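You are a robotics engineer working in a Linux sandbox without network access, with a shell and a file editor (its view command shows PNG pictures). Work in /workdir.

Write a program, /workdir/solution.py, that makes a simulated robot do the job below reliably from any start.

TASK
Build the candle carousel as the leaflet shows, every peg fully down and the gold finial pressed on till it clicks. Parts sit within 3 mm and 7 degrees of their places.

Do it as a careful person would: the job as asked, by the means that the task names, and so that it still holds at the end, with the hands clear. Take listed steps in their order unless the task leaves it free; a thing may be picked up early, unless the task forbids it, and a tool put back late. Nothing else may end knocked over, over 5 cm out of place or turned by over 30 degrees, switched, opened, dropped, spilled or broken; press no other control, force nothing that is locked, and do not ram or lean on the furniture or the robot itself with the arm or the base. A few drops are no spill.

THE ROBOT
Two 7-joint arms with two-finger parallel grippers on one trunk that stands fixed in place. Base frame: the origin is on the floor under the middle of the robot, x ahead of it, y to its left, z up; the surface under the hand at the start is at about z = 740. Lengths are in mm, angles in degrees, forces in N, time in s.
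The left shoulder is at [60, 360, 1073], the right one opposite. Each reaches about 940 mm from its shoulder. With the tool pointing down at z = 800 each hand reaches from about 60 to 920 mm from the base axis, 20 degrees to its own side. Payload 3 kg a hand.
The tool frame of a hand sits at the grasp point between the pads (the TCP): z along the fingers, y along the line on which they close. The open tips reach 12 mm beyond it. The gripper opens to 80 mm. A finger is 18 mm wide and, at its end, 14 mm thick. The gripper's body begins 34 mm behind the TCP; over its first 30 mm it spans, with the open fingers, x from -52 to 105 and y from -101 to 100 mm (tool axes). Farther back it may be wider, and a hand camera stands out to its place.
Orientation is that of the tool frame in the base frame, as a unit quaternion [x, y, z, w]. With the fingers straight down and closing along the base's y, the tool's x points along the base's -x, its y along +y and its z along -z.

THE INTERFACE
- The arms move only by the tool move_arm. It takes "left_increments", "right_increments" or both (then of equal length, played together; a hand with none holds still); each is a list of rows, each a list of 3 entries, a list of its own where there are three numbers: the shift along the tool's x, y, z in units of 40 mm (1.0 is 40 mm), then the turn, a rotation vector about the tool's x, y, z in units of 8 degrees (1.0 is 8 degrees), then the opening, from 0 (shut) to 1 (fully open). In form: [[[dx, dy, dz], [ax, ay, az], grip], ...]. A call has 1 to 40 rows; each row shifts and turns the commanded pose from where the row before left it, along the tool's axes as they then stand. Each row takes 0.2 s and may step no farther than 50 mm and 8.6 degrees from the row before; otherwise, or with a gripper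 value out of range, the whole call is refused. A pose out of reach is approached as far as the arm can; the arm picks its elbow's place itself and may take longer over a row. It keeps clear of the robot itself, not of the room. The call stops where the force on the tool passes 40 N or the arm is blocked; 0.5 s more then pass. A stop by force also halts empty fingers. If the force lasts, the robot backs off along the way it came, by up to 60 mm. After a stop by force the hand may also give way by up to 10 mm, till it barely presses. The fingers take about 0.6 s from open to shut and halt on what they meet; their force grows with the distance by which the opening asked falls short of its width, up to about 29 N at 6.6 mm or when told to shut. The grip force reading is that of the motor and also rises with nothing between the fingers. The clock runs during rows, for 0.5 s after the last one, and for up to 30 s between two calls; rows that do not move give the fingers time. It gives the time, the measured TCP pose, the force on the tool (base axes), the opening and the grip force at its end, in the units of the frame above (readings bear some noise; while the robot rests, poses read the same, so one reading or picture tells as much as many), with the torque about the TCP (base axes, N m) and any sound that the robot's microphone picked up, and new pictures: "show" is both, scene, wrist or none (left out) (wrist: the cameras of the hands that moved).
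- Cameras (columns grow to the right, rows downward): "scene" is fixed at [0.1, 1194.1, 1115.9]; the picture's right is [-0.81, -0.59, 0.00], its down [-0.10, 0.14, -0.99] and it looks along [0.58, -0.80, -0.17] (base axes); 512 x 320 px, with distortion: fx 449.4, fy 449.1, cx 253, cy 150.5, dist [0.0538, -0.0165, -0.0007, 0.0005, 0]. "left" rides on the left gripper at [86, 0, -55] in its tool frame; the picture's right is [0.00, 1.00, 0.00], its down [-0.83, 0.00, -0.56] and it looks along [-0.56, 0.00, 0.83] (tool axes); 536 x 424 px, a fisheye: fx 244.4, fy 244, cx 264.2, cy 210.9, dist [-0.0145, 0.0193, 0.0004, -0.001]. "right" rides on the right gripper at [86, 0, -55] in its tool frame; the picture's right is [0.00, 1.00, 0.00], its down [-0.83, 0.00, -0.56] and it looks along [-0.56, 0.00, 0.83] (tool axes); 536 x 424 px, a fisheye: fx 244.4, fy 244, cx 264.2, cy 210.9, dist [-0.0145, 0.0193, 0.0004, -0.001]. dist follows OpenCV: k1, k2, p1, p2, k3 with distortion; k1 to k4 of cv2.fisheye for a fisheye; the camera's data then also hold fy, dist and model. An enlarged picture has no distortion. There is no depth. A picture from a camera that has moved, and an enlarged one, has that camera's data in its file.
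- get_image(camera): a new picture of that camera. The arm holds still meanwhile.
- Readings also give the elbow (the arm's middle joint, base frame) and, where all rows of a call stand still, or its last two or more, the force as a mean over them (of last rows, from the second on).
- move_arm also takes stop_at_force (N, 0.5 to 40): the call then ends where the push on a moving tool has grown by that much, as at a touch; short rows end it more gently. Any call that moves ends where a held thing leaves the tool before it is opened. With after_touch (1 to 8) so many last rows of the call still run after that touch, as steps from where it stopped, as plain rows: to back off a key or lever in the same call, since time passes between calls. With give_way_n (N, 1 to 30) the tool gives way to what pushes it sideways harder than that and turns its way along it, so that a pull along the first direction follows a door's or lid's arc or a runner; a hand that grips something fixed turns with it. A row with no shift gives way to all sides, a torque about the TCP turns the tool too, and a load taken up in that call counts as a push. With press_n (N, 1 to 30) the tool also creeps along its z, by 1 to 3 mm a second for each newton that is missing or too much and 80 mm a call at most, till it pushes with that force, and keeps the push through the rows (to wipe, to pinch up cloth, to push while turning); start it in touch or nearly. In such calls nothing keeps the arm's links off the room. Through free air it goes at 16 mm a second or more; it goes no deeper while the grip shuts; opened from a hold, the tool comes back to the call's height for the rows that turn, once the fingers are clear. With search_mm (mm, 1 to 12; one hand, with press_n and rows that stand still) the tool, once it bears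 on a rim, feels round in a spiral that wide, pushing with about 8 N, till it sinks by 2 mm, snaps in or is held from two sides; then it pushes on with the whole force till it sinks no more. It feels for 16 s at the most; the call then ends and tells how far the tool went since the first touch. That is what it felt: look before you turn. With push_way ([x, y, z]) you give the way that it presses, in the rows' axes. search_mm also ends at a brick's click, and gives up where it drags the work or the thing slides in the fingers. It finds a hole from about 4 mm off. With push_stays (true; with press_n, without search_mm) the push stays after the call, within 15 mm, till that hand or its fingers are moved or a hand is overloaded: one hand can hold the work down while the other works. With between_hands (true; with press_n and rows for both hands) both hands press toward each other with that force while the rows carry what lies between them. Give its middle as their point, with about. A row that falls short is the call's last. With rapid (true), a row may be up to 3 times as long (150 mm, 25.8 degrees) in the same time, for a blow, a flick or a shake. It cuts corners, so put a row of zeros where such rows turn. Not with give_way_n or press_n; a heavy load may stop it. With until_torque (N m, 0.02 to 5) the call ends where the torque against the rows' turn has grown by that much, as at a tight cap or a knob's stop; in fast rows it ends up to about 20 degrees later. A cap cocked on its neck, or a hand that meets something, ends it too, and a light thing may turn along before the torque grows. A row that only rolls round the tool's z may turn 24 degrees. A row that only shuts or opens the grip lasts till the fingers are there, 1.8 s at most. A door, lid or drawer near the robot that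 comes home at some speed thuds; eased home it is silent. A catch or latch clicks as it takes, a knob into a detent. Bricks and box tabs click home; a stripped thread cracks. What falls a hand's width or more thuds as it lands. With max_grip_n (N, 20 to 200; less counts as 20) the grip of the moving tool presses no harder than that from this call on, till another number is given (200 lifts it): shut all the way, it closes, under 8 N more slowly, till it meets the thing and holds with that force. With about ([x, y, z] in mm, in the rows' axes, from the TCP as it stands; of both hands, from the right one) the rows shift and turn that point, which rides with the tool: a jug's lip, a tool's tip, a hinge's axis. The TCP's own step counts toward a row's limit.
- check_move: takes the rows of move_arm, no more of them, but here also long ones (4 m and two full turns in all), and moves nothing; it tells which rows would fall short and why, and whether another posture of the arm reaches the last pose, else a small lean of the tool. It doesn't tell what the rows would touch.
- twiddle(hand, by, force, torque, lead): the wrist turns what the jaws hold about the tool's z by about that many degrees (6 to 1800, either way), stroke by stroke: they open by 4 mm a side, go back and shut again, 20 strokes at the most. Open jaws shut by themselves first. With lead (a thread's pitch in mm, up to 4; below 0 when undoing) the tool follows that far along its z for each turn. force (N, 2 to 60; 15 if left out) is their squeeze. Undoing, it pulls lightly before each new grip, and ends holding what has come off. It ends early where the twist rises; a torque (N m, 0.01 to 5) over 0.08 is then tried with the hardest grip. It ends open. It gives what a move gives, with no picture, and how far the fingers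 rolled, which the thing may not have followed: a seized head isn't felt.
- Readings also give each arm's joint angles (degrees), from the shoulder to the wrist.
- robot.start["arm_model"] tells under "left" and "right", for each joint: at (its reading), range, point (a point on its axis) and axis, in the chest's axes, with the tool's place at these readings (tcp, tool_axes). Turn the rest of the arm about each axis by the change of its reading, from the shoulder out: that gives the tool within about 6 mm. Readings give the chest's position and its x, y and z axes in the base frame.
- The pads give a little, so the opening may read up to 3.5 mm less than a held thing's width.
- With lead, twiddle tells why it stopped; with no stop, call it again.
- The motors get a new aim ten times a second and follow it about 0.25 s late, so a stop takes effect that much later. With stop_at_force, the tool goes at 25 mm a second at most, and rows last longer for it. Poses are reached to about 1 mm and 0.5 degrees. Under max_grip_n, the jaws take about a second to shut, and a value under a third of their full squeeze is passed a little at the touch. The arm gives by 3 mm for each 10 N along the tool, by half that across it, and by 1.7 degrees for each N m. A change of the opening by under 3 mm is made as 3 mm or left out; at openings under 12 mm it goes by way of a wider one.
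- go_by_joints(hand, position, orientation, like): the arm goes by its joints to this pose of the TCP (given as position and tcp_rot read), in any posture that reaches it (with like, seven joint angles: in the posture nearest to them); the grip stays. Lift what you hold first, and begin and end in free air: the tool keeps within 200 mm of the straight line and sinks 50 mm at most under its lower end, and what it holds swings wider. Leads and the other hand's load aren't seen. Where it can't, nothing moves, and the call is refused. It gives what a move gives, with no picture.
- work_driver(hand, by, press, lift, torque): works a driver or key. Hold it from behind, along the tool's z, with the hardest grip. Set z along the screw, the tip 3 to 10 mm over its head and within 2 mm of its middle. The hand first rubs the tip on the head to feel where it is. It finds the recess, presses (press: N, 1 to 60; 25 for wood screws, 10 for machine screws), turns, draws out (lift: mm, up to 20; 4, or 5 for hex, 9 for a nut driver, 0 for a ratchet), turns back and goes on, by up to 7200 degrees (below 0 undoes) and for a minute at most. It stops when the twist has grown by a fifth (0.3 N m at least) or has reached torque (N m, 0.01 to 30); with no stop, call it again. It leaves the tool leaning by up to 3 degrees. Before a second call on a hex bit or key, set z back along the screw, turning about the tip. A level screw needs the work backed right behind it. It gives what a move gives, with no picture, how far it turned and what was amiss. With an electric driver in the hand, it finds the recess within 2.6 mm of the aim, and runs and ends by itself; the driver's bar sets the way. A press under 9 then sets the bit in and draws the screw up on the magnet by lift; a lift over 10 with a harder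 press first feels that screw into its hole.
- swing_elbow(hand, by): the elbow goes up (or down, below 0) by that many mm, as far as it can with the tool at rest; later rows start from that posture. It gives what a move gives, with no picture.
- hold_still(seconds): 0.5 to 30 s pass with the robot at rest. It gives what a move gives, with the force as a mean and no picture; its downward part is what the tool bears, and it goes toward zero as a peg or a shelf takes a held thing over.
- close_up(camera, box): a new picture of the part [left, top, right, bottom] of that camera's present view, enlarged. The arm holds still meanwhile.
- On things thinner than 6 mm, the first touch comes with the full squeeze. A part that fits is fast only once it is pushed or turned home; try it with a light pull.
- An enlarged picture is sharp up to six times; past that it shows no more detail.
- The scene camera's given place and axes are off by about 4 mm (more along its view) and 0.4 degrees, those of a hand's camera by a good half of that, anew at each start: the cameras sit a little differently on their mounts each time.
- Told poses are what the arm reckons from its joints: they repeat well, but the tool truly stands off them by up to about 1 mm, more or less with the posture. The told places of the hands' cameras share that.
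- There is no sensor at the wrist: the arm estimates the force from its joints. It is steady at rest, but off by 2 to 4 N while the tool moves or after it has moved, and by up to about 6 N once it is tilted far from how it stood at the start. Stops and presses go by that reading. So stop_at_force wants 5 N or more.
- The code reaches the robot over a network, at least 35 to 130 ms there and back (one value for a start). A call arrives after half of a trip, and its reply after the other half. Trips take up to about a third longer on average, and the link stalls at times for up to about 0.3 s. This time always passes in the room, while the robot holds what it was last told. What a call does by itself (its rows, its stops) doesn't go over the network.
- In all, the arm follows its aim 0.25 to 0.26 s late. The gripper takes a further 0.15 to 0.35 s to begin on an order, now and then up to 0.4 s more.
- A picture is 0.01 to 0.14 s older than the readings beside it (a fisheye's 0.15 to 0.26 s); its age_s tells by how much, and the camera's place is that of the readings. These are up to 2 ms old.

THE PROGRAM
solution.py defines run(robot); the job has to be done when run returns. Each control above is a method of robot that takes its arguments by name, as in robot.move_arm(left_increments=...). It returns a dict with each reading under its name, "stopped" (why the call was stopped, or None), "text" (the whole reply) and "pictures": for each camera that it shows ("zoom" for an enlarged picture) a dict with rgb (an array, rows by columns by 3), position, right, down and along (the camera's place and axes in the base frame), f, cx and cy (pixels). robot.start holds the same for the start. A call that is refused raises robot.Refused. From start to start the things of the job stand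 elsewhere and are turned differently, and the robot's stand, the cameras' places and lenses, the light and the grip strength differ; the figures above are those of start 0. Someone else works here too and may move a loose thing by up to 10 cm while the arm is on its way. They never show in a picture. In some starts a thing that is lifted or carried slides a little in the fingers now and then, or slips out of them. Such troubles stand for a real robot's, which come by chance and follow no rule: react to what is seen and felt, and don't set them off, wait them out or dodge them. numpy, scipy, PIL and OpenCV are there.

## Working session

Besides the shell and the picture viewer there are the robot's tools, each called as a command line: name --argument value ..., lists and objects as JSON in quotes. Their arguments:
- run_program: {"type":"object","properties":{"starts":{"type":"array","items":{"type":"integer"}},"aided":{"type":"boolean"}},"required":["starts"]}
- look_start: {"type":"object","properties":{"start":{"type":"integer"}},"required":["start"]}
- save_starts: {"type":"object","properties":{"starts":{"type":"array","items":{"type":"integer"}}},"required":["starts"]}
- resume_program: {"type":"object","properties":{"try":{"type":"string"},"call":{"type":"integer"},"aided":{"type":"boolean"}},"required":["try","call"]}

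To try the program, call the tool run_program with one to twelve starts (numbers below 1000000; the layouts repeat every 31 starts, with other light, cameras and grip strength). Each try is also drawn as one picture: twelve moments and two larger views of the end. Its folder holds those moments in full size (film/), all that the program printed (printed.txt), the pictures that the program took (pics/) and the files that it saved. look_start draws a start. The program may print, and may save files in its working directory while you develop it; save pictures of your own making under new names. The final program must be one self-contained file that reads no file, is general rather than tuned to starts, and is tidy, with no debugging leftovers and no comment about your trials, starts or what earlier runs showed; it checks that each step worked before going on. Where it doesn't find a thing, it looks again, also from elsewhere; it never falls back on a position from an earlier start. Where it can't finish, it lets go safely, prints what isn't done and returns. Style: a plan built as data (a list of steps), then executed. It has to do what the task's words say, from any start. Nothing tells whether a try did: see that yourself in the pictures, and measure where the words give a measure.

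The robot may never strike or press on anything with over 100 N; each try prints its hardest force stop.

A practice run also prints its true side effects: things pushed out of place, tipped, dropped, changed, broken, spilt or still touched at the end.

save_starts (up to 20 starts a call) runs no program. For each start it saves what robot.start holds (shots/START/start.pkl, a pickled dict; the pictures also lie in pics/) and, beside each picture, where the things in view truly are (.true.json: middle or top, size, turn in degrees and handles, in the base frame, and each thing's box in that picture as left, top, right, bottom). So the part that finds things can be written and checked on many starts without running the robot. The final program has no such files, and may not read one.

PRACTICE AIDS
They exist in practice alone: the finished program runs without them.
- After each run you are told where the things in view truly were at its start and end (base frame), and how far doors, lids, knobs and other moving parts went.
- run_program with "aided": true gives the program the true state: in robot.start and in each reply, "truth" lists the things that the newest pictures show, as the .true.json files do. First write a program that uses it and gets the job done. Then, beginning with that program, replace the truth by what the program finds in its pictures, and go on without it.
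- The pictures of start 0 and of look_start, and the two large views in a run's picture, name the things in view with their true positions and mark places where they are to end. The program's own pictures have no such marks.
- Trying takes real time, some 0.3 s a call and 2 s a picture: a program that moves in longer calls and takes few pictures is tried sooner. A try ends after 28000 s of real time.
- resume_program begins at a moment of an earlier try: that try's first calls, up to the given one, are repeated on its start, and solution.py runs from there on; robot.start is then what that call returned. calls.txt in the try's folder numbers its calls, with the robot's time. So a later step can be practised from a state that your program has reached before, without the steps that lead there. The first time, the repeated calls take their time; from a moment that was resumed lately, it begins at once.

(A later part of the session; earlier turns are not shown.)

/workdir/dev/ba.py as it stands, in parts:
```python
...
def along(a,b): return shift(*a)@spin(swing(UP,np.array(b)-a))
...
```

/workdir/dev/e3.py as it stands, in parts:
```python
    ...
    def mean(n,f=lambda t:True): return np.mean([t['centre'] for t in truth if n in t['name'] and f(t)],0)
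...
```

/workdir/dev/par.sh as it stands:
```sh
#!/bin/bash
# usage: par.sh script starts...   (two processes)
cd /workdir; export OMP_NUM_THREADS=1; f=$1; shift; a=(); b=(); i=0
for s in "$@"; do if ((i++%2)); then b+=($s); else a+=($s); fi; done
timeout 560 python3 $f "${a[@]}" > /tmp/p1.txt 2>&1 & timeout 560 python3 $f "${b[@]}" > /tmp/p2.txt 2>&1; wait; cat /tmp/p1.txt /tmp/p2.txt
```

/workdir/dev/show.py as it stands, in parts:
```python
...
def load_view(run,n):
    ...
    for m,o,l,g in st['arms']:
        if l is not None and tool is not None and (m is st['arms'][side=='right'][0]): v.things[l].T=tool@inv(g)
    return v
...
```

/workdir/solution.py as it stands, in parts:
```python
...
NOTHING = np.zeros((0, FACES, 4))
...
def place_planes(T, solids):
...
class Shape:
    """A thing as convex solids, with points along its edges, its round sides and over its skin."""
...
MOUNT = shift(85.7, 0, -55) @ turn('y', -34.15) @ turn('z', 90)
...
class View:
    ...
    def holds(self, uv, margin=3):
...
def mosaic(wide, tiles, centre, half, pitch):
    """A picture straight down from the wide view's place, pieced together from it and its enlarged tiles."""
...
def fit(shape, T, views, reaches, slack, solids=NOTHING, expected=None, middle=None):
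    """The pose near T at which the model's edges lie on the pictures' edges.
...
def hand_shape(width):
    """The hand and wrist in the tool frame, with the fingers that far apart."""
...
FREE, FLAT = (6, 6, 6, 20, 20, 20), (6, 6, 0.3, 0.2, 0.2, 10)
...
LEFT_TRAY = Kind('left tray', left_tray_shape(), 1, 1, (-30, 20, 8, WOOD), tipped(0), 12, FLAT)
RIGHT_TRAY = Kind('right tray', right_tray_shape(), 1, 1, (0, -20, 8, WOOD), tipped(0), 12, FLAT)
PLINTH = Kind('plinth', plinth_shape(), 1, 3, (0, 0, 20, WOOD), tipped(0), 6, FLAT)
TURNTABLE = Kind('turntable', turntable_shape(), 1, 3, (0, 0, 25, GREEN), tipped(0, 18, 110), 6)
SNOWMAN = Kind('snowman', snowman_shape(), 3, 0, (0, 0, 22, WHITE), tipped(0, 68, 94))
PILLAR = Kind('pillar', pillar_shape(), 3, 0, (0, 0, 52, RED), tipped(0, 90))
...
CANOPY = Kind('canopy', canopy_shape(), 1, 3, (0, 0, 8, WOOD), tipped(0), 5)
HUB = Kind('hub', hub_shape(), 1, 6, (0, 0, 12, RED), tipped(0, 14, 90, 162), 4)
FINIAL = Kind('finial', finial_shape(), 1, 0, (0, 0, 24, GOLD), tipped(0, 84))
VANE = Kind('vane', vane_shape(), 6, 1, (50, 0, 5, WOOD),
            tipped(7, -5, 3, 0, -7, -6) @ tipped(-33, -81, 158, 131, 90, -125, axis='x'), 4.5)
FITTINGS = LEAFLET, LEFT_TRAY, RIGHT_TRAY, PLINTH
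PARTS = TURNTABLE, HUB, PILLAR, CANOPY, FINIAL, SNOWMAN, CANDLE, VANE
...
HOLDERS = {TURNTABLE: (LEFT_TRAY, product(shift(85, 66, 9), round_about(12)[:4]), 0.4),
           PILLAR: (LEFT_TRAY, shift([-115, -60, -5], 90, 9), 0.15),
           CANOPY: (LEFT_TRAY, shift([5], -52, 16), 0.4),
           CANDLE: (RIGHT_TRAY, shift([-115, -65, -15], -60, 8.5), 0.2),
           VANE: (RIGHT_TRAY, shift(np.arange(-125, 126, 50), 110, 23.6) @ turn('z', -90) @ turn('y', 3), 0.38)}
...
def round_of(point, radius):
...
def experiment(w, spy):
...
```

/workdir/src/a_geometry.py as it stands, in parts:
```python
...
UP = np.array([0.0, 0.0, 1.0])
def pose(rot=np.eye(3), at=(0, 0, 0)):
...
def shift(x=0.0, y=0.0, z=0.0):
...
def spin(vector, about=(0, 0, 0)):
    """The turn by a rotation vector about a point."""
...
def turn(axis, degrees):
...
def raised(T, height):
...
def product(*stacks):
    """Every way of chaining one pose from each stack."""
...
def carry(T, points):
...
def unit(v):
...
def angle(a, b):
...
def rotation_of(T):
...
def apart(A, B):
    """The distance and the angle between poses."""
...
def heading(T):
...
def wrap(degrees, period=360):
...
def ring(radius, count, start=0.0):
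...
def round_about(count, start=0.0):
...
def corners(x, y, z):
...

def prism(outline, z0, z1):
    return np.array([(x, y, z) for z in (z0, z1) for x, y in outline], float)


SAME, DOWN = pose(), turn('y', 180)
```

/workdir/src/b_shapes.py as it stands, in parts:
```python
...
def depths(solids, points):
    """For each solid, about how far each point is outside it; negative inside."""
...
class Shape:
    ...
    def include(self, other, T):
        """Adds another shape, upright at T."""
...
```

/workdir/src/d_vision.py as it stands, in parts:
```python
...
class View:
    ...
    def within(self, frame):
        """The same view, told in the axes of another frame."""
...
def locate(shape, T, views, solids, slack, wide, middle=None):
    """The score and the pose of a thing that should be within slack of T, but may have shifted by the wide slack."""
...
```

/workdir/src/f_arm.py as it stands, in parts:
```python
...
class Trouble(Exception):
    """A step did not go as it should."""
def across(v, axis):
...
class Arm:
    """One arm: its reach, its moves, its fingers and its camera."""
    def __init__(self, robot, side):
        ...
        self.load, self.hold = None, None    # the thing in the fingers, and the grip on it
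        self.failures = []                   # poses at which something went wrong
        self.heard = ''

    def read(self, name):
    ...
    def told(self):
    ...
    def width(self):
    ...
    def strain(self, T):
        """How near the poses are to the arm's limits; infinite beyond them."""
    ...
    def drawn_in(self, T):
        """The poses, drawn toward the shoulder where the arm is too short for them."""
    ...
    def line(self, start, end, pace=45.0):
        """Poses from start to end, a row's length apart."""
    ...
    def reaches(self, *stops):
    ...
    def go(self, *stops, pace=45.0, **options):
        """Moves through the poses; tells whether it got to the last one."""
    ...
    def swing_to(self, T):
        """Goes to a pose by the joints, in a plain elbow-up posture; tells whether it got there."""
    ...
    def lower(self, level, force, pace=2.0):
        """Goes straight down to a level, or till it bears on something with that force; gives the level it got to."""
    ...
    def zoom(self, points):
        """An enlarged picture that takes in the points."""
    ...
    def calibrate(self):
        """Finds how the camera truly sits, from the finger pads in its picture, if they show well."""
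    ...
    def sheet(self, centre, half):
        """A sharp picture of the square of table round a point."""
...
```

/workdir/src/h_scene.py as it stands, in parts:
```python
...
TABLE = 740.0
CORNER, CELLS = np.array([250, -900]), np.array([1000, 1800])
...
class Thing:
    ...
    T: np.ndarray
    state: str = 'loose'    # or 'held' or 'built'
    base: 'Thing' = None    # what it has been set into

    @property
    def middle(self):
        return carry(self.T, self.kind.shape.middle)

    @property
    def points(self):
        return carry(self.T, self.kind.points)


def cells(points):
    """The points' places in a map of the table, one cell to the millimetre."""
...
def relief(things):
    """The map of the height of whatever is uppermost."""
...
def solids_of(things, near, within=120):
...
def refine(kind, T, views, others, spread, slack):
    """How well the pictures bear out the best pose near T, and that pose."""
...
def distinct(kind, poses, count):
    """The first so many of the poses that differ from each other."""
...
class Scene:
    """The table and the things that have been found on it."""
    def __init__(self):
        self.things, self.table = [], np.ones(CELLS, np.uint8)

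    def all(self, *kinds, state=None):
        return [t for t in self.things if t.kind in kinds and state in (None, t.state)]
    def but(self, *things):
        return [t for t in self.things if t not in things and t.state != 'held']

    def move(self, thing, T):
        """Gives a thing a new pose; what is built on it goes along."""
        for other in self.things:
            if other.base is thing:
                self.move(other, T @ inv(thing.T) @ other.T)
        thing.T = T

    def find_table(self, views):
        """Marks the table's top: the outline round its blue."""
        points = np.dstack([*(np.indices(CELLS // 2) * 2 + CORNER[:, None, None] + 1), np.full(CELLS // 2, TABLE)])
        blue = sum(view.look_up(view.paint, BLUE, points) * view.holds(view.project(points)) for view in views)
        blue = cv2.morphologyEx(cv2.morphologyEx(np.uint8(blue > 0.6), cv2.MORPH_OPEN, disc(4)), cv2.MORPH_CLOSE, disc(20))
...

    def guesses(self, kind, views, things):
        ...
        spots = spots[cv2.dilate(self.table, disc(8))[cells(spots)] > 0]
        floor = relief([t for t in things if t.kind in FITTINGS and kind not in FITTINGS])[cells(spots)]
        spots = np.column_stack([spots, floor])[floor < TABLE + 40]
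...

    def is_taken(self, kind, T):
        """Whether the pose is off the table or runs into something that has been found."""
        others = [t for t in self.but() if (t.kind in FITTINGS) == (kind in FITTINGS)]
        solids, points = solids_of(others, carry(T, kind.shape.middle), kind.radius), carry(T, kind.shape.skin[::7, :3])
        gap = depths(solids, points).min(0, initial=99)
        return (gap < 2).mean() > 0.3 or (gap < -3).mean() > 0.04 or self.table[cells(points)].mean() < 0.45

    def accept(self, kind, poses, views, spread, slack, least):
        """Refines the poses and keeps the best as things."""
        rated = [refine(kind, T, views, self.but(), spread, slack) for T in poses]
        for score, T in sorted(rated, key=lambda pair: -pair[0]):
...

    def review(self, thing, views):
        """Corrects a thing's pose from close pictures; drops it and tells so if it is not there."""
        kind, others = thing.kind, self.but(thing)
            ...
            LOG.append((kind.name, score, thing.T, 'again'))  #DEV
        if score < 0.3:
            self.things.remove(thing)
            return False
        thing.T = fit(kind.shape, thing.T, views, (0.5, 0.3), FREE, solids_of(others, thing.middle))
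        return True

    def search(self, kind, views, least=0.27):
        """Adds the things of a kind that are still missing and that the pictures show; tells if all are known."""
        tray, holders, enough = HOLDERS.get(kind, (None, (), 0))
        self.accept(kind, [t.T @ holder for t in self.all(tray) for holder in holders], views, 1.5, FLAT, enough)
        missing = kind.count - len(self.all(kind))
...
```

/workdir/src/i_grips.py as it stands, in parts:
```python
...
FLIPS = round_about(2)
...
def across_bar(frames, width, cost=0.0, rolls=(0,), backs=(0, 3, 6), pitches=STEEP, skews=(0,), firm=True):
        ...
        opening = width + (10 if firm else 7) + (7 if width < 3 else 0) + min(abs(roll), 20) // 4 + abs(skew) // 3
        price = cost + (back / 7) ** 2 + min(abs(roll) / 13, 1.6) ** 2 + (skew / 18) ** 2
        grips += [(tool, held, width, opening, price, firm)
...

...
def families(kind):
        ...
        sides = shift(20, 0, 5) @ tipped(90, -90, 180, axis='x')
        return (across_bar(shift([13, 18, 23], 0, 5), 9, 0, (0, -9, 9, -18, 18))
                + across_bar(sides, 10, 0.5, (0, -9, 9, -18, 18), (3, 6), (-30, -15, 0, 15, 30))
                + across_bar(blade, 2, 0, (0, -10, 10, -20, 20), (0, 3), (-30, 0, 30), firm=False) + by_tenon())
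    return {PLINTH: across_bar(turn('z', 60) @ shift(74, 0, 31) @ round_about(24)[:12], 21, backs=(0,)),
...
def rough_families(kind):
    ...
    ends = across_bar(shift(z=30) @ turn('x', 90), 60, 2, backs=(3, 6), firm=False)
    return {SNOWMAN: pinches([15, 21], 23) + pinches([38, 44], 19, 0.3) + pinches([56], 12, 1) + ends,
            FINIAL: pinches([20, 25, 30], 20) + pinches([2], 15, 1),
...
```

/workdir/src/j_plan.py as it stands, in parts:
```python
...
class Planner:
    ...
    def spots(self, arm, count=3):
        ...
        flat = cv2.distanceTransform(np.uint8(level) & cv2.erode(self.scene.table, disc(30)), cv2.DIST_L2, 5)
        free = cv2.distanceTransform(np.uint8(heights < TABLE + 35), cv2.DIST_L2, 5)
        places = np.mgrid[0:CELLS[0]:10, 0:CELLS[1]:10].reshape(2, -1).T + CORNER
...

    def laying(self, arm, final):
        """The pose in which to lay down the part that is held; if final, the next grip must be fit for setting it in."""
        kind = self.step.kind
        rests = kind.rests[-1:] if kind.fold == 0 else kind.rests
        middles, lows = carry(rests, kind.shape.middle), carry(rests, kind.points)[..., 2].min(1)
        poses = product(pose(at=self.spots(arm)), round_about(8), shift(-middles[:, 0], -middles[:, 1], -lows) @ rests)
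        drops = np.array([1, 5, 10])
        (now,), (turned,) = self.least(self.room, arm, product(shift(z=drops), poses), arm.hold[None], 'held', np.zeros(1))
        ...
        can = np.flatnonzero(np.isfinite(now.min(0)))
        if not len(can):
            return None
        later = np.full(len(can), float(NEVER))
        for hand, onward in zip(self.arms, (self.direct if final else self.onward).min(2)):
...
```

```bash
cd /workdir; python3 - <<'E'
p='src/a_geometry.py'; s=open(p).read()
s=s.replace('''def prism(outline''','''def round_of(points, radius):
    """The corners of a cube round each point."""
    return (np.reshape(points, (-1, 1, 3)) + corners(*[(-radius, radius)] * 3)).reshape(-1, 3)


def prism(outline''')
open(p,'w').write(s)

p='src/i_grips.py'; s=open(p).read()
s=s.replace("across_bar(shift([13, 18, 23], 0, 5), 9, 0, (0, -9, 9, -18, 18))","across_bar(shift([13, 18, 23], 0, 5), 9, 0, (0, -8, 8, -16, 16, -22, 22))")
s=s.replace("(0, -9, 9, -18, 18), (3, 6), (-30, -15, 0, 15, 30))","(0, -8, 8, -16, 16), (3, 6), (-30, -15, 0, 15, 30))")
s=s.replace("across_bar(blade, 2, 0, (0, -10, 10, -20, 20), (0, 3)","across_bar(blade, 2, 0, (0, -10, 10, -20, 20, -28, 28), (0, 3)")
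s=s.replace("min(abs(roll) / 13, 1.6) ** 2","min(abs(roll) / 13, 1.8) ** 2")
s=s.replace("pinches([56], 12, 1) + ends","pinches([61], 12, 0.6) + pinches([0], 6, 1) + ends")
open(p,'w').write(s)

p='src/h_scene.py'; s=open(p).read()
s=s.replace("state: str = 'loose'    # or 'held' or 'built'","state: str = 'loose'    # or 'held', 'built' or 'lost'")
s=s.replace('''    @property
    def points(self):
        return carry(self.T, self.kind.points)
''','''    @property
    def points(self):
        return carry(self.T, self.kind.points)

    def rests_on(self, other):
        return self is other or (self.base is not None and self.base.rests_on(other))
''')
s=s.replace("        self.things, self.table = [], np.ones(CELLS, np.uint8)\n","""        self.things, self.table = [], np.ones(CELLS, np.uint8)
        self.ghosts = []    # finds that a closer look did not bear out
""")
s=s.replace("t.state != 'held']","t.state in ('loose', 'built')]")
old=s[s.index("    def move(self, thing, T):"):s.index("    def find_table")]
s=s.replace(old,'''    def move(self, thing, T):
        """Gives a thing a new pose; what is built on it goes along."""
        change = T @ inv(thing.T)
        for other in self.things:
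            if other.rests_on(thing):
                other.T = change @ other.T

    def forget(self, things):
        self.things = [t for t in self.things if t not in things]

''')
s=s.replace("floor = relief([t for t in things if t.kind in FITTINGS and kind not in FITTINGS])[cells(spots)]","floor = relief([t for t in things if (t.kind in FITTINGS or t.base) and kind not in FITTINGS])[cells(spots)]")
old=s[s.index("    def is_taken"):s.index("    def accept")]
s=s.replace(old,'''    def is_taken(self, kind, T):
        """Whether the pose is off the table, runs into something or is that of a thing that is known already."""
        others = [t for t in self.but() if (t.kind in FITTINGS) == (kind in FITTINGS) and not (t.base and kind is PLINTH)]
        solids, points = solids_of(others, carry(T, kind.shape.middle), kind.radius), carry(T, kind.shape.skin[::7, :3])
        gap = depths(solids, points).min(0, initial=99)
        twins = [t for t in others + self.ghosts if t.kind is kind and norm(t.middle - points.mean(0)) < 40]
        return ((gap < 2).mean() > 0.3 or (gap < -3).mean() > 0.04 or self.table[cells(points)].mean() < 0.45
                or any((cKDTree(t.points[:, :2]).query(points[:, :2])[0] < 3).mean() > 0.7 for t in twins))

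''')
s=s.replace('''"""Corrects a thing's pose from close pictures; drops it and tells so if it is not there."""''','''"""Corrects a thing's pose from close pictures; tells whether it is there."""''')
s=s.replace('''        if score < 0.3:
            self.things.remove(thing)
            return False
        thing.T = fit(kind.shape, thing.T, views, (0.5, 0.3), FREE, solids_of(others, thing.middle))
        return True
''','''        thing.T = fit(kind.shape, thing.T, views, (0.5, 0.3), FREE, solids_of(others, thing.middle))
        return score > 0.38
''')
open(p,'w').write(s)

p='src/j_plan.py'; s=open(p).read()
s=s.replace('''        poses = product(pose(at=self.spots(arm)), round_about(8), shift(-middles[:, 0], -middles[:, 1], -lows) @ rests)
''','''        poses = product(pose(at=self.spots(arm)), round_about(8), shift(-middles[:, 0], -middles[:, 1], -lows) @ rests)
''')
s=s.replace('''        rests = kind.rests[-1:] if kind.fold == 0 else kind.rests
''','''        rests = kind.rests[-1:] if kind.fold == 0 else kind.rests
        if anyhow:
            rests = (DOWN @ inv(pose(arm.hold['held'][:3, :3])))[None]
''').replace("def laying(self, arm, final):","def laying(self, arm, final=False, anyhow=False):")
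s=s.replace('''        if not len(can):
            return None
''','''        if not len(can):
            return None if final or anyhow else self.laying(arm, anyhow=True)
''')
s=s.replace("free = cv2.distanceTransform(np.uint8(heights < TABLE + 35), cv2.DIST_L2, 5)","""tall = (heights > TABLE + 35) | (relief(self.scene.all(PLINTH)) > TABLE)
        free = cv2.distanceTransform(np.uint8(~tall), cv2.DIST_L2, 5)""")
open(p,'w').write(s)
E
cat > src/k_work.py <<'E'


# ---------------------------------------------------------------- getting about and finding things

class Surveyor:
    """The two arms as they move over the table and look at it."""

    def __init__(self, robot):
        self.scene, self.arms = Scene(), [Arm(robot, 'left'), Arm(robot, 'right')]

    def other(self, arm):
        return self.arms[arm is self.arms[0]]

    def holder(self):
        return next((arm for arm in self.arms if arm.load), None)

    def route(self, arm, start, end):
        """Stops that lead up from a pose, across over everything, and down to another."""
        ends = np.array([start, end])
        ends[:, 2, 3] = ends[:, 2, 3].max()
        rise = max(0, Room(self.scene.but()).rise(arm.line(*ends, 20), arm.points()) + 20)
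        first, second = arm.drawn_in(raised(ends, rise))
        return first, first, second, second, end, end

    def fly(self, arm, T):
        """Takes the hand to a pose; if the arm is wound the wrong way for that, it changes its posture high up."""
        if not arm.reaches(*self.route(arm, arm.aim, T)):
            plain = arm.drawn_in(shift(*T[:2, 3], 1080) @ DOWN)
            arm.go(arm.drawn_in(raised(arm.aim, max(0, 1080 - arm.aim[2, 3]))))
            if not (arm.swing_to(plain) and arm.reaches(*self.route(arm, arm.aim, T))):
                arm.swing_to(arm.drawn_in(raised(T, max(0, 1080 - T[2, 3]))))
        stops = self.route(arm, arm.aim, T)
        if not (arm.reaches(*stops) and arm.go(*stops)):
            raise Trouble(f'the {arm.side} hand did not get to its place')

    def park(self, arm):
        T = shift(380, 480 * arm.sign, 1080) @ DOWN
        if apart(arm.aim, T)[0] > 20:
            self.fly(arm, T)

    def travel(self, arm, T):
        """Takes the hand to a pose, by the short way if it is near and there is room."""
        distance, turning = apart(arm.aim, T)
        if distance < 60 and turning < 10 and Room(self.scene.but()).rise(arm.line(arm.aim, T, 10), arm.points(), 1) < 0:
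            if arm.go(T, T, T, pace=30):
                return
        self.park(self.other(arm))
        self.fly(arm, T)

    def look(self, arm, T, region):
        """Two close pictures of a region: from beside a pose, then from the pose or as near above it as there is room."""
        room = Room(self.scene.but())
        asides = pose(at=np.outer((1, -1), 38 * unit(across(T[:3, 1], UP)))) @ T
        rises = np.array([max(0, room.rise(arm.line(P, T, 10), arm.points(), 2) + 4, room.rise(P, arm.points(), 2) + 4)
                          for P in asides])
        side = np.argmin(rises / 20 + np.minimum(arm.strain(asides), 9))
        self.travel(arm, arm.drawn_in(raised(asides[side], rises[side])))
        views = [arm.zoom(region)]
        T = raised(T, max(0, room.rise(T, arm.points(), 2) + 4))
        over = raised(T, arm.aim[2, 3] - T[2, 3])
        if not arm.go(*[over] * int(rises[side] > 0), T, T, T, pace=30):
            raise Trouble(f'the {arm.side} hand did not get to its place')
        return views + [arm.zoom(region)]

    def sheets(self, centre, half, attempt=0, count=2):
        """Sharp pictures of the square of table round a point; each attempt takes them from other places."""
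        arm, views = self.holder() or self.arms[int(centre[1] < 0)], []
        centre = np.array([*centre[:2], TABLE + 8])
        for side in (1, -1)[:count]:
            aside = carry(turn('z', 50 * attempt), (0, 100 * side * arm.sign, 0))
            self.travel(arm, arm.station(centre + aside, 390))
            views.append(arm.sheet(centre, half))
        return views

    def overview(self, attempt):
        """Finds the table, the trays, the plinth and the leaflet from high above."""
        views = []
        for arm in self.arms:
            station = arm.station(np.array([700 - 50 * attempt, (250 + 40 * attempt) * arm.sign, TABLE]), 460)
            arm.go(raised(arm.aim, max(0, 1080 - arm.aim[2, 3])), station)
            if arm.mount is MOUNT:
                arm.calibrate()
            views.append(mosaic(arm.view(), [], np.array([700, 270 * arm.sign, TABLE + 8]), 540, 1.5))
        self.scene.find_table(views)
        return all([self.scene.search(kind, views, 0.15) for kind in FITTINGS])

    def survey(self):
        """Finds everything on the table."""
        scene = self.scene
        any(self.overview(attempt) and all(arm.mount is not MOUNT for arm in self.arms) for attempt in range(3))
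        boards = sorted(scene.all(LEFT_TRAY, RIGHT_TRAY), key=lambda t: t.T[1, 3])
        if len(boards) < 2 or not scene.all(PLINTH):
            raise Trouble('the trays and the plinth were not found')
        sheets = []
        for tray, board in zip((RIGHT_TRAY, LEFT_TRAY), boards):
            sheets.append(self.sheets(board.T[:3, 3], 250))
            board.kind = tray
            scene.correct(board, product(board.T, FLIPS), sheets[-1])
            for kind in PARTS:
                if (kind in (TURNTABLE, PILLAR, CANOPY, SNOWMAN)) == (tray is LEFT_TRAY):
                    scene.search(kind, sheets[-1])
        (plinth,) = scene.all(PLINTH)
        sheets.append(self.sheets(plinth.T[:3, 3], 150, count=1))
        scene.correct(plinth, product(plinth.T, round_about(12)[:4]), sheets[-1])
        for kind in PARTS:
            if not any(scene.search(kind, views) for views in sheets):
                self.look_for(kind)

    def scan(self, centre, attempt):
        """Looks over the table round a point, for things that have gone from there and for things that are missing."""
        scene, views = self.scene, self.sheets(centre, 250, attempt)
        for thing in scene.all(LEFT_TRAY, RIGHT_TRAY, PLINTH):
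            if norm((thing.middle - centre)[:2]) < 200:
                scene.follow(thing, views)
        near = [t for t in scene.all(*PARTS, state='loose') if np.abs(t.middle - centre)[:2].max() < 220]
        scene.forget([t for t in near if refine(t.kind, t.T, views, scene.but(t), 1.5, FREE)[0] < 0.3])
        for kind in PARTS:
            scene.search(kind, views)

    def look_for(self, kind):
        """Looks for the missing things of a kind: where they were lost, then all over the table; tells if all are known."""
        scene, lost = self.scene, self.scene.all(kind, state='lost')
        scene.forget(lost)
        trays = [t.middle for t in sorted(scene.all(LEFT_TRAY, RIGHT_TRAY), key=lambda t: t.T[1, 3])]
        places = [t.middle for t in lost] + trays[::-1 if kind in (TURNTABLE, PILLAR, CANOPY, SNOWMAN) else 1]
        plinth = scene.all(PLINTH)[0].middle
        places += [plinth * (0, 1, 1) + (trays[0][0] - 40, y, 0) for y in (0, 520, -520)]
        for attempt, centre in enumerate(places[:1] * len(lost) + places):
            if len(scene.all(kind)) < kind.count:
                self.scan(centre, attempt + len(scene.ghosts) + 1)
        if len(scene.all(kind)) < kind.count:
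            scene.ghosts.clear()
        return len(scene.all(kind)) == kind.count
E
cat > src/l_build.py <<'E'


# ---------------------------------------------------------------- building

def plinth_move(scene, arms):
    """The slide that takes the plinth to where both arms reach all round it, clear of everything else."""
    (plinth,) = scene.all(PLINTH)
    free = cv2.distanceTransform(np.uint8(Room(scene.but(plinth)).maps[0] < TABLE + 1), cv2.DIST_L2, 5)
    on_table = cv2.distanceTransform(scene.table, cv2.DIST_L2, 5)
    moves = np.mgrid[-170:41:5, -150:151:5, 0:1].reshape(3, -1).T
    track = plinth.T[:3, 3] + moves[:, None] * np.linspace(0, 1, 12)[:, None]
    ends = track[:, -1]
    beyond = np.max([norm((ends - arm.shoulder)[:, :2], axis=1) for arm in arms], 0) - 720
    cost = np.maximum(beyond, 0) + 0.1 * norm(moves, axis=1) + 0.3 * np.maximum(125 - free[cells(ends)], 0)
    for thing in scene.all(HUB, FINIAL, VANE):
        cost += 0.3 * np.maximum(190 - norm((ends - thing.middle)[:, :2], axis=1), 0)
    cost[(free[cells(track)].min(1) < min(102, free[cells(plinth.T[:3, 3])])) | (on_table[cells(ends)] < 97)] = np.inf
    cost[norm(moves, axis=1) == 0] -= 12
    return pose(at=moves[cost.argmin()] * np.isfinite(cost.min()))


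class Workshop(Surveyor):
    """The two arms as they take the parts and set them in."""

    def __init__(self, robot):
        super().__init__(robot)
        self.wanted = SAME    # the seat that the part in the hand is meant for

    def draw_near(self):
        """Slides the plinth by a cup to a good place."""
        scene, (plinth,), grips = self.scene, self.scene.all(PLINTH), grips_of(PLINTH)
        move, ways = plinth_move(scene, self.arms), []
        tools = (plinth.T @ likenesses(PLINTH))[None] @ grips['tool'][:, None]
        room, around = Room(scene.but(plinth)), Room(scene.but())
        for arm in self.arms:
            cost = room.cost(arm, move @ tools, grips, room.cost(arm, tools, grips, 0, around))
            ways.append((cost.min(), arm, inv(plinth.T) @ tools.reshape(-1, 4, 4)[cost.argmin()]))
        cost, arm, grip = min(ways, key=lambda way: way[0])
        if norm(move[:3, 3]) < 10 or not np.isfinite(cost):
            return
        arm.opening = 33
        views = self.look(arm, raised(plinth.T @ grip, 45), round_of((plinth.T @ grip)[:3, 3], 45))
        if not self.locate_base(plinth, views):
            raise Trouble('the plinth is not where it was')
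        tool = plinth.T @ grip
        if not self.close_on(arm, tool, 21, 3):
            raise Trouble('the fingers missed the plinth')
        start = arm.told()
        arm.go(move @ arm.aim, move @ arm.aim, pace=12)
        plinth.T = pose(at=(arm.told() - start)[:3, 3] * (1, 1, 0)) @ plinth.T
        arm.fingers(33)
        arm.go(raised(arm.aim, 30), pace=15)

    # Taking

    def fetch(self, step):
        """Takes up a part for the step, after a close look at it."""
        scene, grasp, seen = self.scene, None, []
        for _ in range(8):
            things = scene.all(step.kind, state='loose')
            strays = [t for t in things if norm((t.middle - scene.all(PLINTH)[0].middle)[:2]) < 100]
            last, grasp = grasp, Planner(scene, self.arms, step).choose(strays or things, grasp)
            if grasp is None:
                thing = next((t for t in strays or things if seen.count(t) < 2), None)
                if thing is None:
                    break
                arm = self.arms[int(thing.middle[1] < 0)]
                arm.opening, hover = 80, arm.station(thing.middle, 190)
            else:
                arm, thing, self.wanted = grasp.arm, grasp.thing, grasp.seat
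                if last and last.thing is thing and last.arm is arm and apart(last.tool, grasp.tool)[1] < 35:
                    return self.take(grasp)
                arm.opening, hover = grasp.grip['opening'] + 10, raised(grasp.tool @ shift(z=-APPROACH), 25)
                arm.trying = grasp.tool
            seen.append(thing)
            if not scene.review(thing, self.look(arm, hover, round_of(thing.points[::20], 10))):
                thing.state = 'lost'
                scene.ghosts.append(thing)
                raise Trouble(f'a {step.kind.name} is not where it was')
        raise Trouble(f'there is no way to take a {step.kind.name}')

    def close_on(self, arm, tool, width, leeway):
        """Brings the fingers in along their line and shuts them; tells whether they hold something that wide."""
        near, opening = tool @ shift(z=-APPROACH), arm.opening
        over = raised(near, max(arm.aim[2, 3] - near[2, 3], 0))
        self.travel(arm, over)
        arm.go(near, near, pace=24)
        any(arm.go(tool, tool, pace=3, stop_at_force=8) for _ in range(2))
        if apart(arm.told(), tool)[0] < 2.5:
            arm.fingers(0)
            if max(width - 3, 0.7) < arm.width() < width + leeway:
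                return True
            arm.fingers(opening)
        arm.go(near, over, pace=12)
        return False

    def take(self, grasp):
        arm, thing, hold = grasp.arm, grasp.thing, grasp.grip.copy()
        arm.opening, arm.trying = hold['opening'], grasp.tool
        if not self.close_on(arm, grasp.tool, hold['width'], hold['opening'] - hold['width'] - 5):
            raise Trouble(f'the fingers missed a {thing.kind.name}')
        miss = shift(*(inv(grasp.tool) @ arm.told())[:3, 3] * (1, 0, 1))
        hold['tool'], hold['held'] = hold['tool'] @ miss, hold['held'] @ miss
        arm.load, arm.hold, thing.state, thing.base = thing, hold, 'held', None
        arm.go(raised(arm.aim, 16), pace=6)
        arm.go(*[raised(arm.aim, 30)] * 2, pace=24)
        self.check_grip(arm, arm.zoom(carry(arm.told() @ inv(hold['held']), thing.kind.points)))

    def check_grip(self, arm, view):
        """Sees how the part sits in the fingers; a grip that is not as it should be no longer counts as firm."""
        hold, shape, view = arm.hold, arm.load.kind.shape, view.within(view.tool)
        slack, wide = (0.2, 0.1, 0.3, 2, 2, 2), (1.5, 0.1, 3, 2, 8, 2) if hold['firm'] else (3, 0.5, 3, 10, 10, 10)
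        guesses = [hold['held']] + [hold['tool']] * bool(apart(hold['held'], hold['tool'])[1] > 4)
        score, T = max((locate(shape, inv(P), [view], NOTHING, slack, wide, P[:3, 3]) for P in guesses), key=lambda r: r[0])
        LOG.append((arm.load.kind.name, score, hold['held'] @ T, f'grip w{arm.width()}'))  #DEV
        if score > 0.2:
            hold['tool'] = hold['held'] = inv(T)
        hold['firm'] &= score > 0.2 and abs(arm.width() + 0.5 - hold['width']) < 2.2
        arm.load.T = arm.told() @ inv(hold['held'])

    # Changing the grip

    def lay_down(self, arm, T):
        """Lets go of the part on the table."""
        if T is None:
            raise Trouble(f'there is no room to lay down a {arm.load.kind.name}')
        tool = arm.trying = T @ arm.hold['held']
        self.travel(arm, raised(tool, 15))
        arm.lower(tool[2, 3], 8, 4)
        thing, arm.load = arm.load, None
        thing.state, thing.T = 'loose', T
        arm.fingers(min(arm.hold['opening'] + 4, 80))
        arm.go(arm.aim @ shift(z=-APPROACH), pace=8)

    def hand_over(self, giver, meeting, grip):
        """Passes the part to the other hand."""
        taker, thing = self.other(giver), giver.load
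        giver.trying, taker.opening = meeting, grip['opening']
        self.travel(giver, meeting)
        self.check_grip(giver, giver.zoom(carry(giver.told() @ inv(giver.hold['held']), thing.kind.points)))
        tool = taker.trying = thing.T @ grip['held']
        self.fly(taker, taker.drawn_in(tool @ shift(z=-130)))
        try:
            taker.go(*[tool @ shift(z=-35)] * 3, pace=24)
            view = taker.zoom(round_of(thing.points[::20], 5))
            fingers = place_planes(giver.told(), hand_shape(round(giver.width())).solids)
            score, T = locate(thing.kind.shape, thing.T, [view], fingers, (1, 1, 1, 1.5, 1.5, 1.5), (2, 2, 2, 2, 2, 2))
            LOG.append((thing.kind.name, score, pose(at=carry(T, grip['held'][:3, 3]) - tool[:3, 3]) @ pose((T @ inv(thing.T))[:3, :3]), 'meeting'))  #DEV
            tool = (T if score > 0.25 else thing.T) @ grip['held']
            taker.go(*[tool @ shift(z=-APPROACH)] * 2)
            if any(taker.go(tool, tool, pace=3, stop_at_force=8) for _ in range(2)):
                taker.fingers(0)
            if abs(taker.width() - grip['width']) > 3:
                taker.fingers(grip['opening'])
                raise Trouble(f'the {taker.side} hand did not get hold of the {thing.kind.name}')
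            giver.load, taker.load, taker.hold = None, thing, grip.copy()
            giver.fingers(giver.hold['opening'])
        finally:
            leaver = giver if taker.load else taker
            leaver.go(leaver.aim @ shift(z=-30), pace=10)
            leaver.go(leaver.drawn_in(leaver.aim @ shift(z=-100)))
        self.check_grip(taker, taker.zoom(carry(taker.told() @ inv(grip['held']), thing.kind.points)))

    # Setting in

    def locate_base(self, base, views):
        """Corrects the pose of a base, with the help of what is built on it; tells whether the pictures show it."""
        scene, shape, (plinth,) = self.scene, Shape(), self.scene.all(PLINTH)
        group = [t for t in scene.but() if t.rests_on(base) and t.kind is not VANE]
        for thing in group:
            shape.include(thing.kind.shape, inv(base.T) @ thing.T)
        solids = solids_of(scene.but(*group), base.middle)
        score, T = locate(shape, base.T, views, solids, (2, 2, 0.7, 0.2, 0.2, 3), (5, 5, 0.7, 0.2, 0.2, 8))
        LOG.append((base.kind.name, score, pose(at=(T - base.T)[:3, 3]) @ pose((T @ inv(base.T))[:3, :3]), 'base'))  #DEV
        if score > 0.2:
            scene.move(plinth, pose(at=(T - base.T)[:3, 3] * (1, 1, 0)) @ plinth.T)
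            scene.move(base, pose(at=T[:3, 3]) @ turn('z', heading(T)))
        return score > 0.2

    def line_up(self, arm, step, seat):
        """Holds the part over its seat and looks at both; gives the seat as it then shows."""
        kind, (base,) = step.kind, self.scene.all(step.base)
        mouth = carry(seat, (0, 0, kind.points[:, 2].min() + step.depth))
        above = raised(seat, step.depth + step.gap)
        views = self.look(arm, above @ arm.hold['held'], np.vstack([round_of(mouth, 28), carry(above, kind.points)]))
        self.check_grip(arm, views[-1])
        for view in views:
            view.hand = np.concatenate([view.hand, place_planes(view.tool @ inv(arm.hold['held']), kind.shape.solids)])
        before = seats_of(self.scene, step)
        if not self.locate_base(base, views):
            self.scan(base.middle, len(arm.failures))
            raise Trouble(f'the {base.kind.name} is not where it was')
        k = apart(before, seat)[0].argmin()
        return seats_of(self.scene, step)[k] @ inv(before[k]) @ seat

    def feel_in(self, arm, step, seat):
        """Lowers the part into its seat, trying a little to each side where it meets a rim; tells whether it is down."""
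        tool = seat @ arm.hold['held']
        level, height = tool[2, 3], step.depth + 3
        arm.go(*[raised(tool, arm.aim[2, 3] - level)] * 2, raised(tool, height), pace=24)
        for x, y in np.vstack([[0, 0], ring(1.3, 6)]):
            start = shift(x, y, height) @ tool
            arm.go(raised(arm.aim, start[2, 3] - arm.aim[2, 3]), start, start, start)
            height = arm.lower(level - 4, 8) - level
            LOG.append((step.kind.name, height, pose(at=(arm.told() - tool)[:3, 3]), 'down'))  #DEV
            if height < (step.depth if step.clicks else 0) + 2.5:
                break
            height += 4
        else:
            return False
        arm.heard = ''
        height = arm.lower(level - 4 - step.push / 3, step.push) - level
        LOG.append((step.kind.name, height, pose(at=(arm.told() - tool)[:3, 3]), 'pushed ' + arm.heard))  #DEV
        return 'snap' in arm.heard if step.clicks else height < 2.5

    def square_up(self, arm, step, seat):
        """With the part that is in it, turns a base that spins freely to the heading that the leaflet shows."""
        (base,), (plinth,) = self.scene.all(step.base), self.scene.all(PLINTH)
        own = next((s.seats[0] for s in PLAN if s.kind is step.base), SAME)
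        off = wrap(heading(plinth.T @ own) - heading(base.T), 360 / base.kind.fold)
        if abs(off) < 1 or norm((seat - base.T)[:2, 3]) < 5:
            return seat
        change = spin(off * UP, base.T[:3, 3])
        arm.go(raised(arm.aim, 1), *[change @ raised(arm.aim, 1)] * 3, pace=2)
        self.scene.move(base, change @ base.T)
        return change @ seat

    def is_seated(self, thing, seat, views):
        """Whether the pictures show a part in its seat."""
        shape, solids = thing.kind.shape, solids_of(self.scene.but(thing), seat[:3, 3])
        score, T = locate(shape, seat, views, solids, (0.7, 0.7, 2, 3, 3, 3), (1, 1, 4, 4, 4, 4), np.zeros(3))
        LOG.append((thing.kind.name, score, pose(at=(T - seat)[:3, 3]) @ pose((T @ inv(seat))[:3, :3]), 'seated'))  #DEV
        thing.T = T
        return score > 0.2 and norm((T - seat)[:3, 3]) < 3 and angle(T[:3, 2], UP) < 7

    def set_in(self, arm, step, seat):
        """Sets the part that is held into a seat, lets go and checks that it stays there."""
        thing, arm.trying = arm.load, seat @ arm.hold['held']
        for attempt in range(2):
            seat = self.line_up(arm, step, seat)
            if not arm.hold['firm'] or Planner(self.scene, self.arms, step).seat_for(arm, seat) is None:
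                raise Trouble(f'the {step.kind.name} has shifted in the fingers')
            if self.feel_in(arm, step, seat):
                break
            arm.go(raised(arm.aim, step.depth + step.gap), pace=8)
        else:
            arm.hold['firm'] = False
            raise Trouble(f'the {step.kind.name} did not go in')
        seat = self.square_up(arm, step, seat)
        arm.load, thing.state, thing.T = None, 'loose', seat
        arm.fingers(min(arm.width() + 10, 80))
        arm.go(*[raised(arm.aim, 35)] * 3, pace=12)
        if not self.is_seated(thing, seat, [arm.zoom(round_of(thing.points[::20], 6))]):
            raise Trouble(f'the {step.kind.name} is not fully in its seat')
        thing.state, thing.T, (thing.base,) = 'built', seat, self.scene.all(step.base)

    # The steps

    def advance(self, step):
        """Does the next thing that a step needs."""
        scene, arm = self.scene, self.holder()
        if arm is None:
            if scene.all(step.kind, state='lost') or not scene.all(step.kind, state='loose'):
                self.look_for(step.kind)
            if not scene.all(step.kind, state='loose'):
                raise Trouble(f'a {step.kind.name} was not found')
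            return self.fetch(step)
        planner = Planner(scene, self.arms, step)
        if (seat := planner.seat_for(arm, self.wanted)) is not None:
            return self.set_in(arm, step, seat)
        if (T := planner.laying(arm, final=True)) is not None:
            return self.lay_down(arm, T)
        if way := planner.handover(arm):
            return self.hand_over(arm, *way)
        return self.lay_down(arm, planner.laying(arm))

    def attempt(self, action, *arguments):
        """Does something; if it goes wrong, says so and has the arms avoid that pose. Tells whether it went well."""
        for arm in self.arms:
            arm.trying = None
        try:
            action(*arguments)
        except Trouble as trouble:
            print(f'{trouble}.')
            LOG.append((str(trouble), 0, SAME, 'TROUBLE'))  #DEV
            for arm in self.arms:
                arm.failures += [arm.trying] * (arm.trying is not None)
            return False
        return True

    def missing(self, step):
        return step.kind.count - len(self.scene.all(step.kind, state='built'))

    def build(self, step):
        """Works at a step till it is done or has gone wrong too often; tells whether it is done."""
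        troubles = 0
        for _ in range(12 + 8 * step.kind.count):
            if self.missing(step) and troubles < 8 + step.kind.count:
                troubles += not self.attempt(self.advance, step)
        return not self.missing(step)

    def put_away(self):
        """Lays down what a hand still holds."""
        if arm := self.holder():
            step = next(step for step in PLAN if step.kind is arm.load.kind)
            self.lay_down(arm, Planner(self.scene, self.arms, step).laying(arm))


def run(robot):
    work = Workshop(robot)
    if work.attempt(work.survey):
        any(work.attempt(work.draw_near) for _ in range(2))
        all(work.build(step) for step in PLAN)
    any(work.attempt(work.put_away) for _ in range(3))
    for arm in work.arms:
        work.attempt(work.park, arm)
    undone = [f'{work.missing(step)} x {step.kind.name}' for step in PLAN if work.missing(step)]
    print('Not set in: ' + ', '.join(undone) + '.' if undone else 'The carousel is built.')
E
python3 - <<'E'
p='/workdir/src/h_scene.py'; s=open(p).read()
s=s.replace('''    def review(self, thing, views):''','''    def correct(self, thing, poses, views, least=0.2):
        """Moves a tray or the plinth to the best fit near some poses; tells whether the pictures bear that out."""
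        others = [t for t in self.but(thing) if not t.rests_on(thing) or norm((t.T - thing.T)[:2, 3]) < 100]
        score, T = max((refine(thing.kind, T, views, others, 3, FLAT) for T in poses), key=lambda pair: pair[0])
        LOG.append((thing.kind.name, score, T, 'correct'))  #DEV
        if score > least:
            likes = T @ round_about(thing.kind.fold)
            self.move(thing, likes[apart(likes, thing.T)[1].argmin()])
        return score > least

    def follow(self, thing, views):
        """Checks that a tray or the plinth is still in its place, and finds it again if it is not."""
        if not self.correct(thing, [thing.T], views, 0.3):
            others = [t for t in self.but() if not t.rests_on(thing)]
            self.correct(thing, distinct(thing.kind, self.guesses(thing.kind, views, others)[:400], 12), views, 0.3)

    def review(self, thing, views):''').replace("others = [t for t in self.but(thing) if not t.rests_on(thing) or norm((t.T - thing.T)[:2, 3]) < 100]\n        score, T = max((refine(thing.kind, T, views, others, 3, FLAT)","score, T = max((refine(thing.kind, T, views, self.but(thing), 3, FLAT)")
s=s.replace("(t.kind in FITTINGS) == (kind in FITTINGS) and not (t.base and kind is PLINTH)]","(t.kind in FITTINGS) == (kind in FITTINGS)]")
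s=s.replace('''        tray, holders, enough = HOLDERS.get(kind, (None, (), 0))
''','''        if len(self.all(kind)) == kind.count:
            return True
        tray, holders, enough = HOLDERS.get(kind, (None, (), 0))
''')
open(p,'w').write(s)
p='/workdir/src/f_arm.py'; s=open(p).read()
s=s.replace("""        self.failures = []                   # poses at which something went wrong
""","""        self.trying, self.failures = None, []    # the pose that it is working toward, and those that came to nothing
""")
open(p,'w').write(s)
E
cat > dev/dbg.py <<'E'


# ---- dev hooks
import pickle, traceback, base64, zlib, time
np.set_printoptions(precision=2, suppress=True, linewidth=200)
RESUME = None
#RESUME#
KN = {k.name: k for k in FITTINGS + PARTS}
class Spy:
    def __init__(s, robot): s.r, s.n, s.start, s.Refused = robot, 0, robot.start, robot.Refused
    def __getattr__(s, name):
        def call(**kw):
            try: out = getattr(s.r, name)(**kw)
            except s.Refused as e:
                log(f'  REFUSED {name} {e}'); s.n += 1; raise
            s.n += 1
            if 'truth' in out: s.truth = out['truth']
            if name in ('move_arm', 'hold_still', 'go_by_joints'):
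                side = kw.get('hand', 'left' if 'left_increments' in kw else 'right'); opts = {k: v for k, v in kw.items() if 'incr' not in k and k != 'push_way' and name != 'go_by_joints'}
                snd = [f'{k}={out[k]}' for k in out if 'sound' in k or 'heard' in k]
                log(f"  #{s.n} t{out['t']} {side[0]} n{len(kw.get(side + '_increments', []))} {np.array(out[side + '_position'])} F{np.array(out[side + '_ft_force'])} w{out[side + '_width']} {opts or ''} {(out['stopped'] or '')[:60]} {' '.join(snd)}" + (' JOINTS' if name == 'go_by_joints' else ''), 1 if snd or name == 'go_by_joints' else 2)
                if snd or out['stopped']: log('     ' + out['text'].replace('\n', ' | ')[:900], 3)
            return out
        return call
def log(text, level=1):
    open('log.txt', 'a').write(f'{level} {text}\n')
class Log(list):
    def append(s, x):
        n, score, T, tag = x
        if tag is not False: log(f'    {tag if tag is not True else "found"} {n} {score:.2f} {T[:3, 3].round(1)} {rotation_of(T).round(1)}')
LOG = Log()
def state_of(w):
    th = w.scene.things; ix = lambda t: None if t is None else th.index(t)
    return dict(table=np.packbits(w.scene.table), things=[(t.kind.name, t.T, t.state, ix(t.base)) for t in th], wanted=w.wanted,
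                arms=[(a.mount, a.opening, ix(a.load), None if a.hold is None else {k: np.array(a.hold[k]) for k in GRIP.names}) for a in w.arms])
def hold_of(g):
    if g is None or not isinstance(g, dict): return None
    h = np.zeros(1, GRIP)[0]
    for k in g: h[k] = g[k]
    return h
def restore(w, d):
    w.scene.table = np.unpackbits(d['table']).reshape(CELLS); th = w.scene.things = [Thing(KN[n], T, st) for n, T, st, b in d['things']]
    w.wanted = d.get('wanted', SAME)
    for t, r in zip(th, d['things']): t.base = None if r[3] is None else th[r[3]]
    for a, (m, o, l, g) in zip(w.arms, d['arms']): a.mount, a.opening, a.load, a.hold = m, o, None if l is None else th[l], hold_of(g)
def hook(spy):
    def checkpoint(name):
        real = getattr(Workshop, name)
        def f(self, *a, **k):
            spy.w = self
            if name != 'survey': pickle.dump(state_of(self), open(f'cp{spy.n}.pkl', 'wb'))
            extra = ''
            if name == 'take': g = a[0]; extra = f"{g.arm.side} {g.thing.kind.name} at {g.thing.middle.round()} tilt {angle(g.tool[:3, 2], -UP):.0f} twist {apart(g.grip['tool'], g.grip['held'])[1]:.0f} w{g.grip['width']} firm {g.grip['firm']} {g.grip['held'][:3, 3]}"
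            if name == 'set_in': extra = f"{a[2][:3, 3].round()} tilt {angle((a[2] @ a[0].hold['held'])[:3, 2], -UP):.0f} blind {blindness(a[1], a[0].hold):.1f}"
            if name == 'lay_down' and a[1] is not None: extra = f"{a[1][:3, 3].round()} z {a[1][:3, 2]}"
            log(f'CP {spy.n} {name} {[x.kind.name for x in a if hasattr(x, "kind")] or ""} {extra} real {time.time() - T0:.0f}')
            if name == 'survey' and RESUME: return restore(self, RESUME[1])
            if name == 'draw_near' and RESUME and (self.scene.all(*PARTS, state='built') or self.holder()): return
            return real(self, *a, **k)
        setattr(Workshop, name, f)
    for name in ('survey', 'fetch', 'take', 'draw_near', 'set_in', 'hand_over', 'lay_down', 'look_for', 'scan', 'inspect'):
        if hasattr(Workshop, name): checkpoint(name)
    for name in ('zoom', 'sheet'):
        def wrap_(real):
            def f(self, *a):
                v = real(self, *a)
                pic = dict(v.picture, rgb=np.uint8(np.clip(v.picture['rgb'], 0, 255)))
                if not (v.tool is not None and getattr(self, 'tiling', 0)):
                    pickle.dump((pic, v.T, v.hand, v.tool, self.side, state_of(spy.w)), open(f'v{spy.n}{"s" if v.tool is None else ""}.pkl', 'wb'))
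                    log(f'  #{spy.n} picture', 2)
                return v
            def g(self, *a):
                self.tiling = 1
                try: return f(self, *a)
                finally: self.tiling = 0
            return f if name == 'zoom' else g
        setattr(Arm, name, wrap_(getattr(Arm, name)))
T0 = time.time()
real_run = run
def run(robot):
    global RESUME
    spy = Spy(robot)
    if RESUME:
        RESUME = pickle.loads(zlib.decompress(base64.b64decode(RESUME))); spy.n = RESUME[0]; spy.start = {**spy.hold_still(seconds=0.5), **RESUME[2]}
    pickle.dump(spy.start, open('start.pkl', 'wb'))
    hook(spy)
    try:
        if 'experiment' in globals():
            w = Workshop(spy); w.survey(); experiment(w, spy)
        else:
            real_run(spy)
    except Exception:
        log(traceback.format_exc()); print(traceback.format_exc()[-600:])
    pickle.dump(state_of(spy.w), open('end.pkl', 'wb')); print('built', len(spy.w.scene.all(*PARTS, state='built')), 'real', round(time.time() - T0))
E
cat > dev/build.sh <<'E'
#!/bin/bash
# usage: build.sh [extra files]  -> solution.py ; FINAL=1 strips the #DEV lines
cd /workdir
if [ -n "$FINAL" ]; then cat src/[a-y]_*.py | grep -v '#DEV$' > solution.py; else cat src/[a-y]_*.py "$@" > solution.py; fi
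python3 -c "import ast;ast.parse(open('solution.py').read())" && wc -l solution.py
E
python3 - <<'E'
p='/workdir/dev/show.py'; s=open(p).read()
s=s.replace("v.things[l].T=tool@inv(g)","v.things[l].T=tool@inv(g['held'])")
open(p,'w').write(s)
E
dev/build.sh dev/dbg.py; python3 -m pyflakes solution.py 2>&1 | head; dev/par.sh dev/t_plan.py 0 1 2 4 6 10 11 18 21 23 27 29 | sed 's/ | pill.* | fini/ fini/'
```

```text
1996 solution.py
python3.13: No module named pyflakes
0 [654.  48.] h117: | turn l31/30B | snow l31w19/30 r29w19/30 l45w19/45 fini r4/90 | vane r17w9r8^/0 l3w9/0 r18w9/15 r18w9/15 r24w9r16/15 r18w9/15B 18s
2 [641. 114.] h31: | turn l29/45B | snow l29w19/30 r46w19/45 l3w23>L[588. 270.] l49w19/45 fini r38/45 | vane l18w9/15 r20w9r8/15 r18w9/15B r24w9r16/15 r36w2r10^~>H9/0 NONE[717. -38. 753.]t25 19s
6 [651.  50.] h7: | turn l15/15B | snow r30w19/30 l30w19/30 l45w19/45 fini r7/90 | vane r18w9/15 r19w9/15 r18w9/15 r16w9r16^/0 l13w9r22^/15 NONE[ 565. -119.  753.]t73 19s
11 [682.  -1.] h11: | turn l15/15B | snow l30w19/30 l30w19/30 l18w12r15~>H23>L[ 710. -478.] r49w19/45 fini r7/90 | vane r19w9/15 r21w9r8/15 r19w9/15 r7w9r8^/0 r19w9/15 r5w10r8^!>L[ 737. -384.] r29w2r10^~>H9/15 16s
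21 [689.  -0.] h39: | turn l30/30B | snow l30w19/30 l1w19!>L[780. 500.] l30w19/30 NONE[828. 378. 759.]t92 fini r6r15~>L[ 674. -516.] r39/45 | vane r18w9/15 r11w9r16^/15 r20w9r8/15 r29w9r22^/15 r34w2r28^~!>L[ 767. -457.] r8w2^~>H9/15 NONE[ 921. -253.  764.]t3 17s
27 [625.  85.] h21: | turn l15/15B | snow l30w19/30 r30w19/30 l29w12r15~>L[552. -20.] r49w19/45 fini r21/60B | vane r19w9/15 r19w9/15 l11w9/15 r15w9r16^/0B r39w2r20^~!>L[ 707. -237.] r8w2^~>H9/15 r17w10r45^~>L[ 674. -329.] r12w9r22^/0 19s
1 [683. -20.] h11: | turn l15/15B | snow l48w19/45 l31w19/30 r24w19/75B fini r21/60B | vane r19w9/15 r4w9/0 r20w9r8/15 r20w9r8/15 r19w9/15B r8w10r36^~>L[ 614. -339.] r12w9r22^/0 18s
4 [659.  40.] h8: | turn l30/30B | snow l31w19/30 l0w23>L[642. 170.] r49w19/45 l30w60~>L[597. 507.] l49w19/45 fini r17/45 | vane r19w9/15 l4w9/0 r18w9/15 r19w9/15 r20w9r8/15 l30w10r30^~>L[803. 312.] l12w9r22^/0 20s
10 [631.  19.] h108: | turn l5/15B | snow r31w19/30 l30w19/30 l44w19/45 fini r8/90 | vane r18w9/15 r18w9/15 l3w9/0 l12w9/15 r13w2r28^~>H9/15 r17w10r45^~>L[ 708. -247.] r12w9r22^/0 19s
18 [689.  -1.] h97: | turn l34/30B | snow r28w19/30 l30w19/30 l48w19/45 fini r35/45 | vane r19w9/15 r19w9/15 r4w9/0 r4w9/0 NONE[ 587. -230.  760.]t38 l15w9r22^/0 14s
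23 [675. -12.] h110: | turn l15/15B | snow l45w19/45 r43w19/45 r29w19/30 fini r20/60B | vane r18w9/15 r18w9/15 r20w9r8/15 r10w9r16^/15 l14w9r8/15 r19w10r15^~!>L[ 644. -563.] r29w2r10^~>H9/15 14s
29 [635.  84.] h13: | turn l15/15B | snow l29w19/30 l47w19/45 l48w19/45 fini r8/75B | vane l3w9/0 r18w9/15 r18w9/15 r20w9r8/15 r18w9/15B r22w9r22/0B 15s
```

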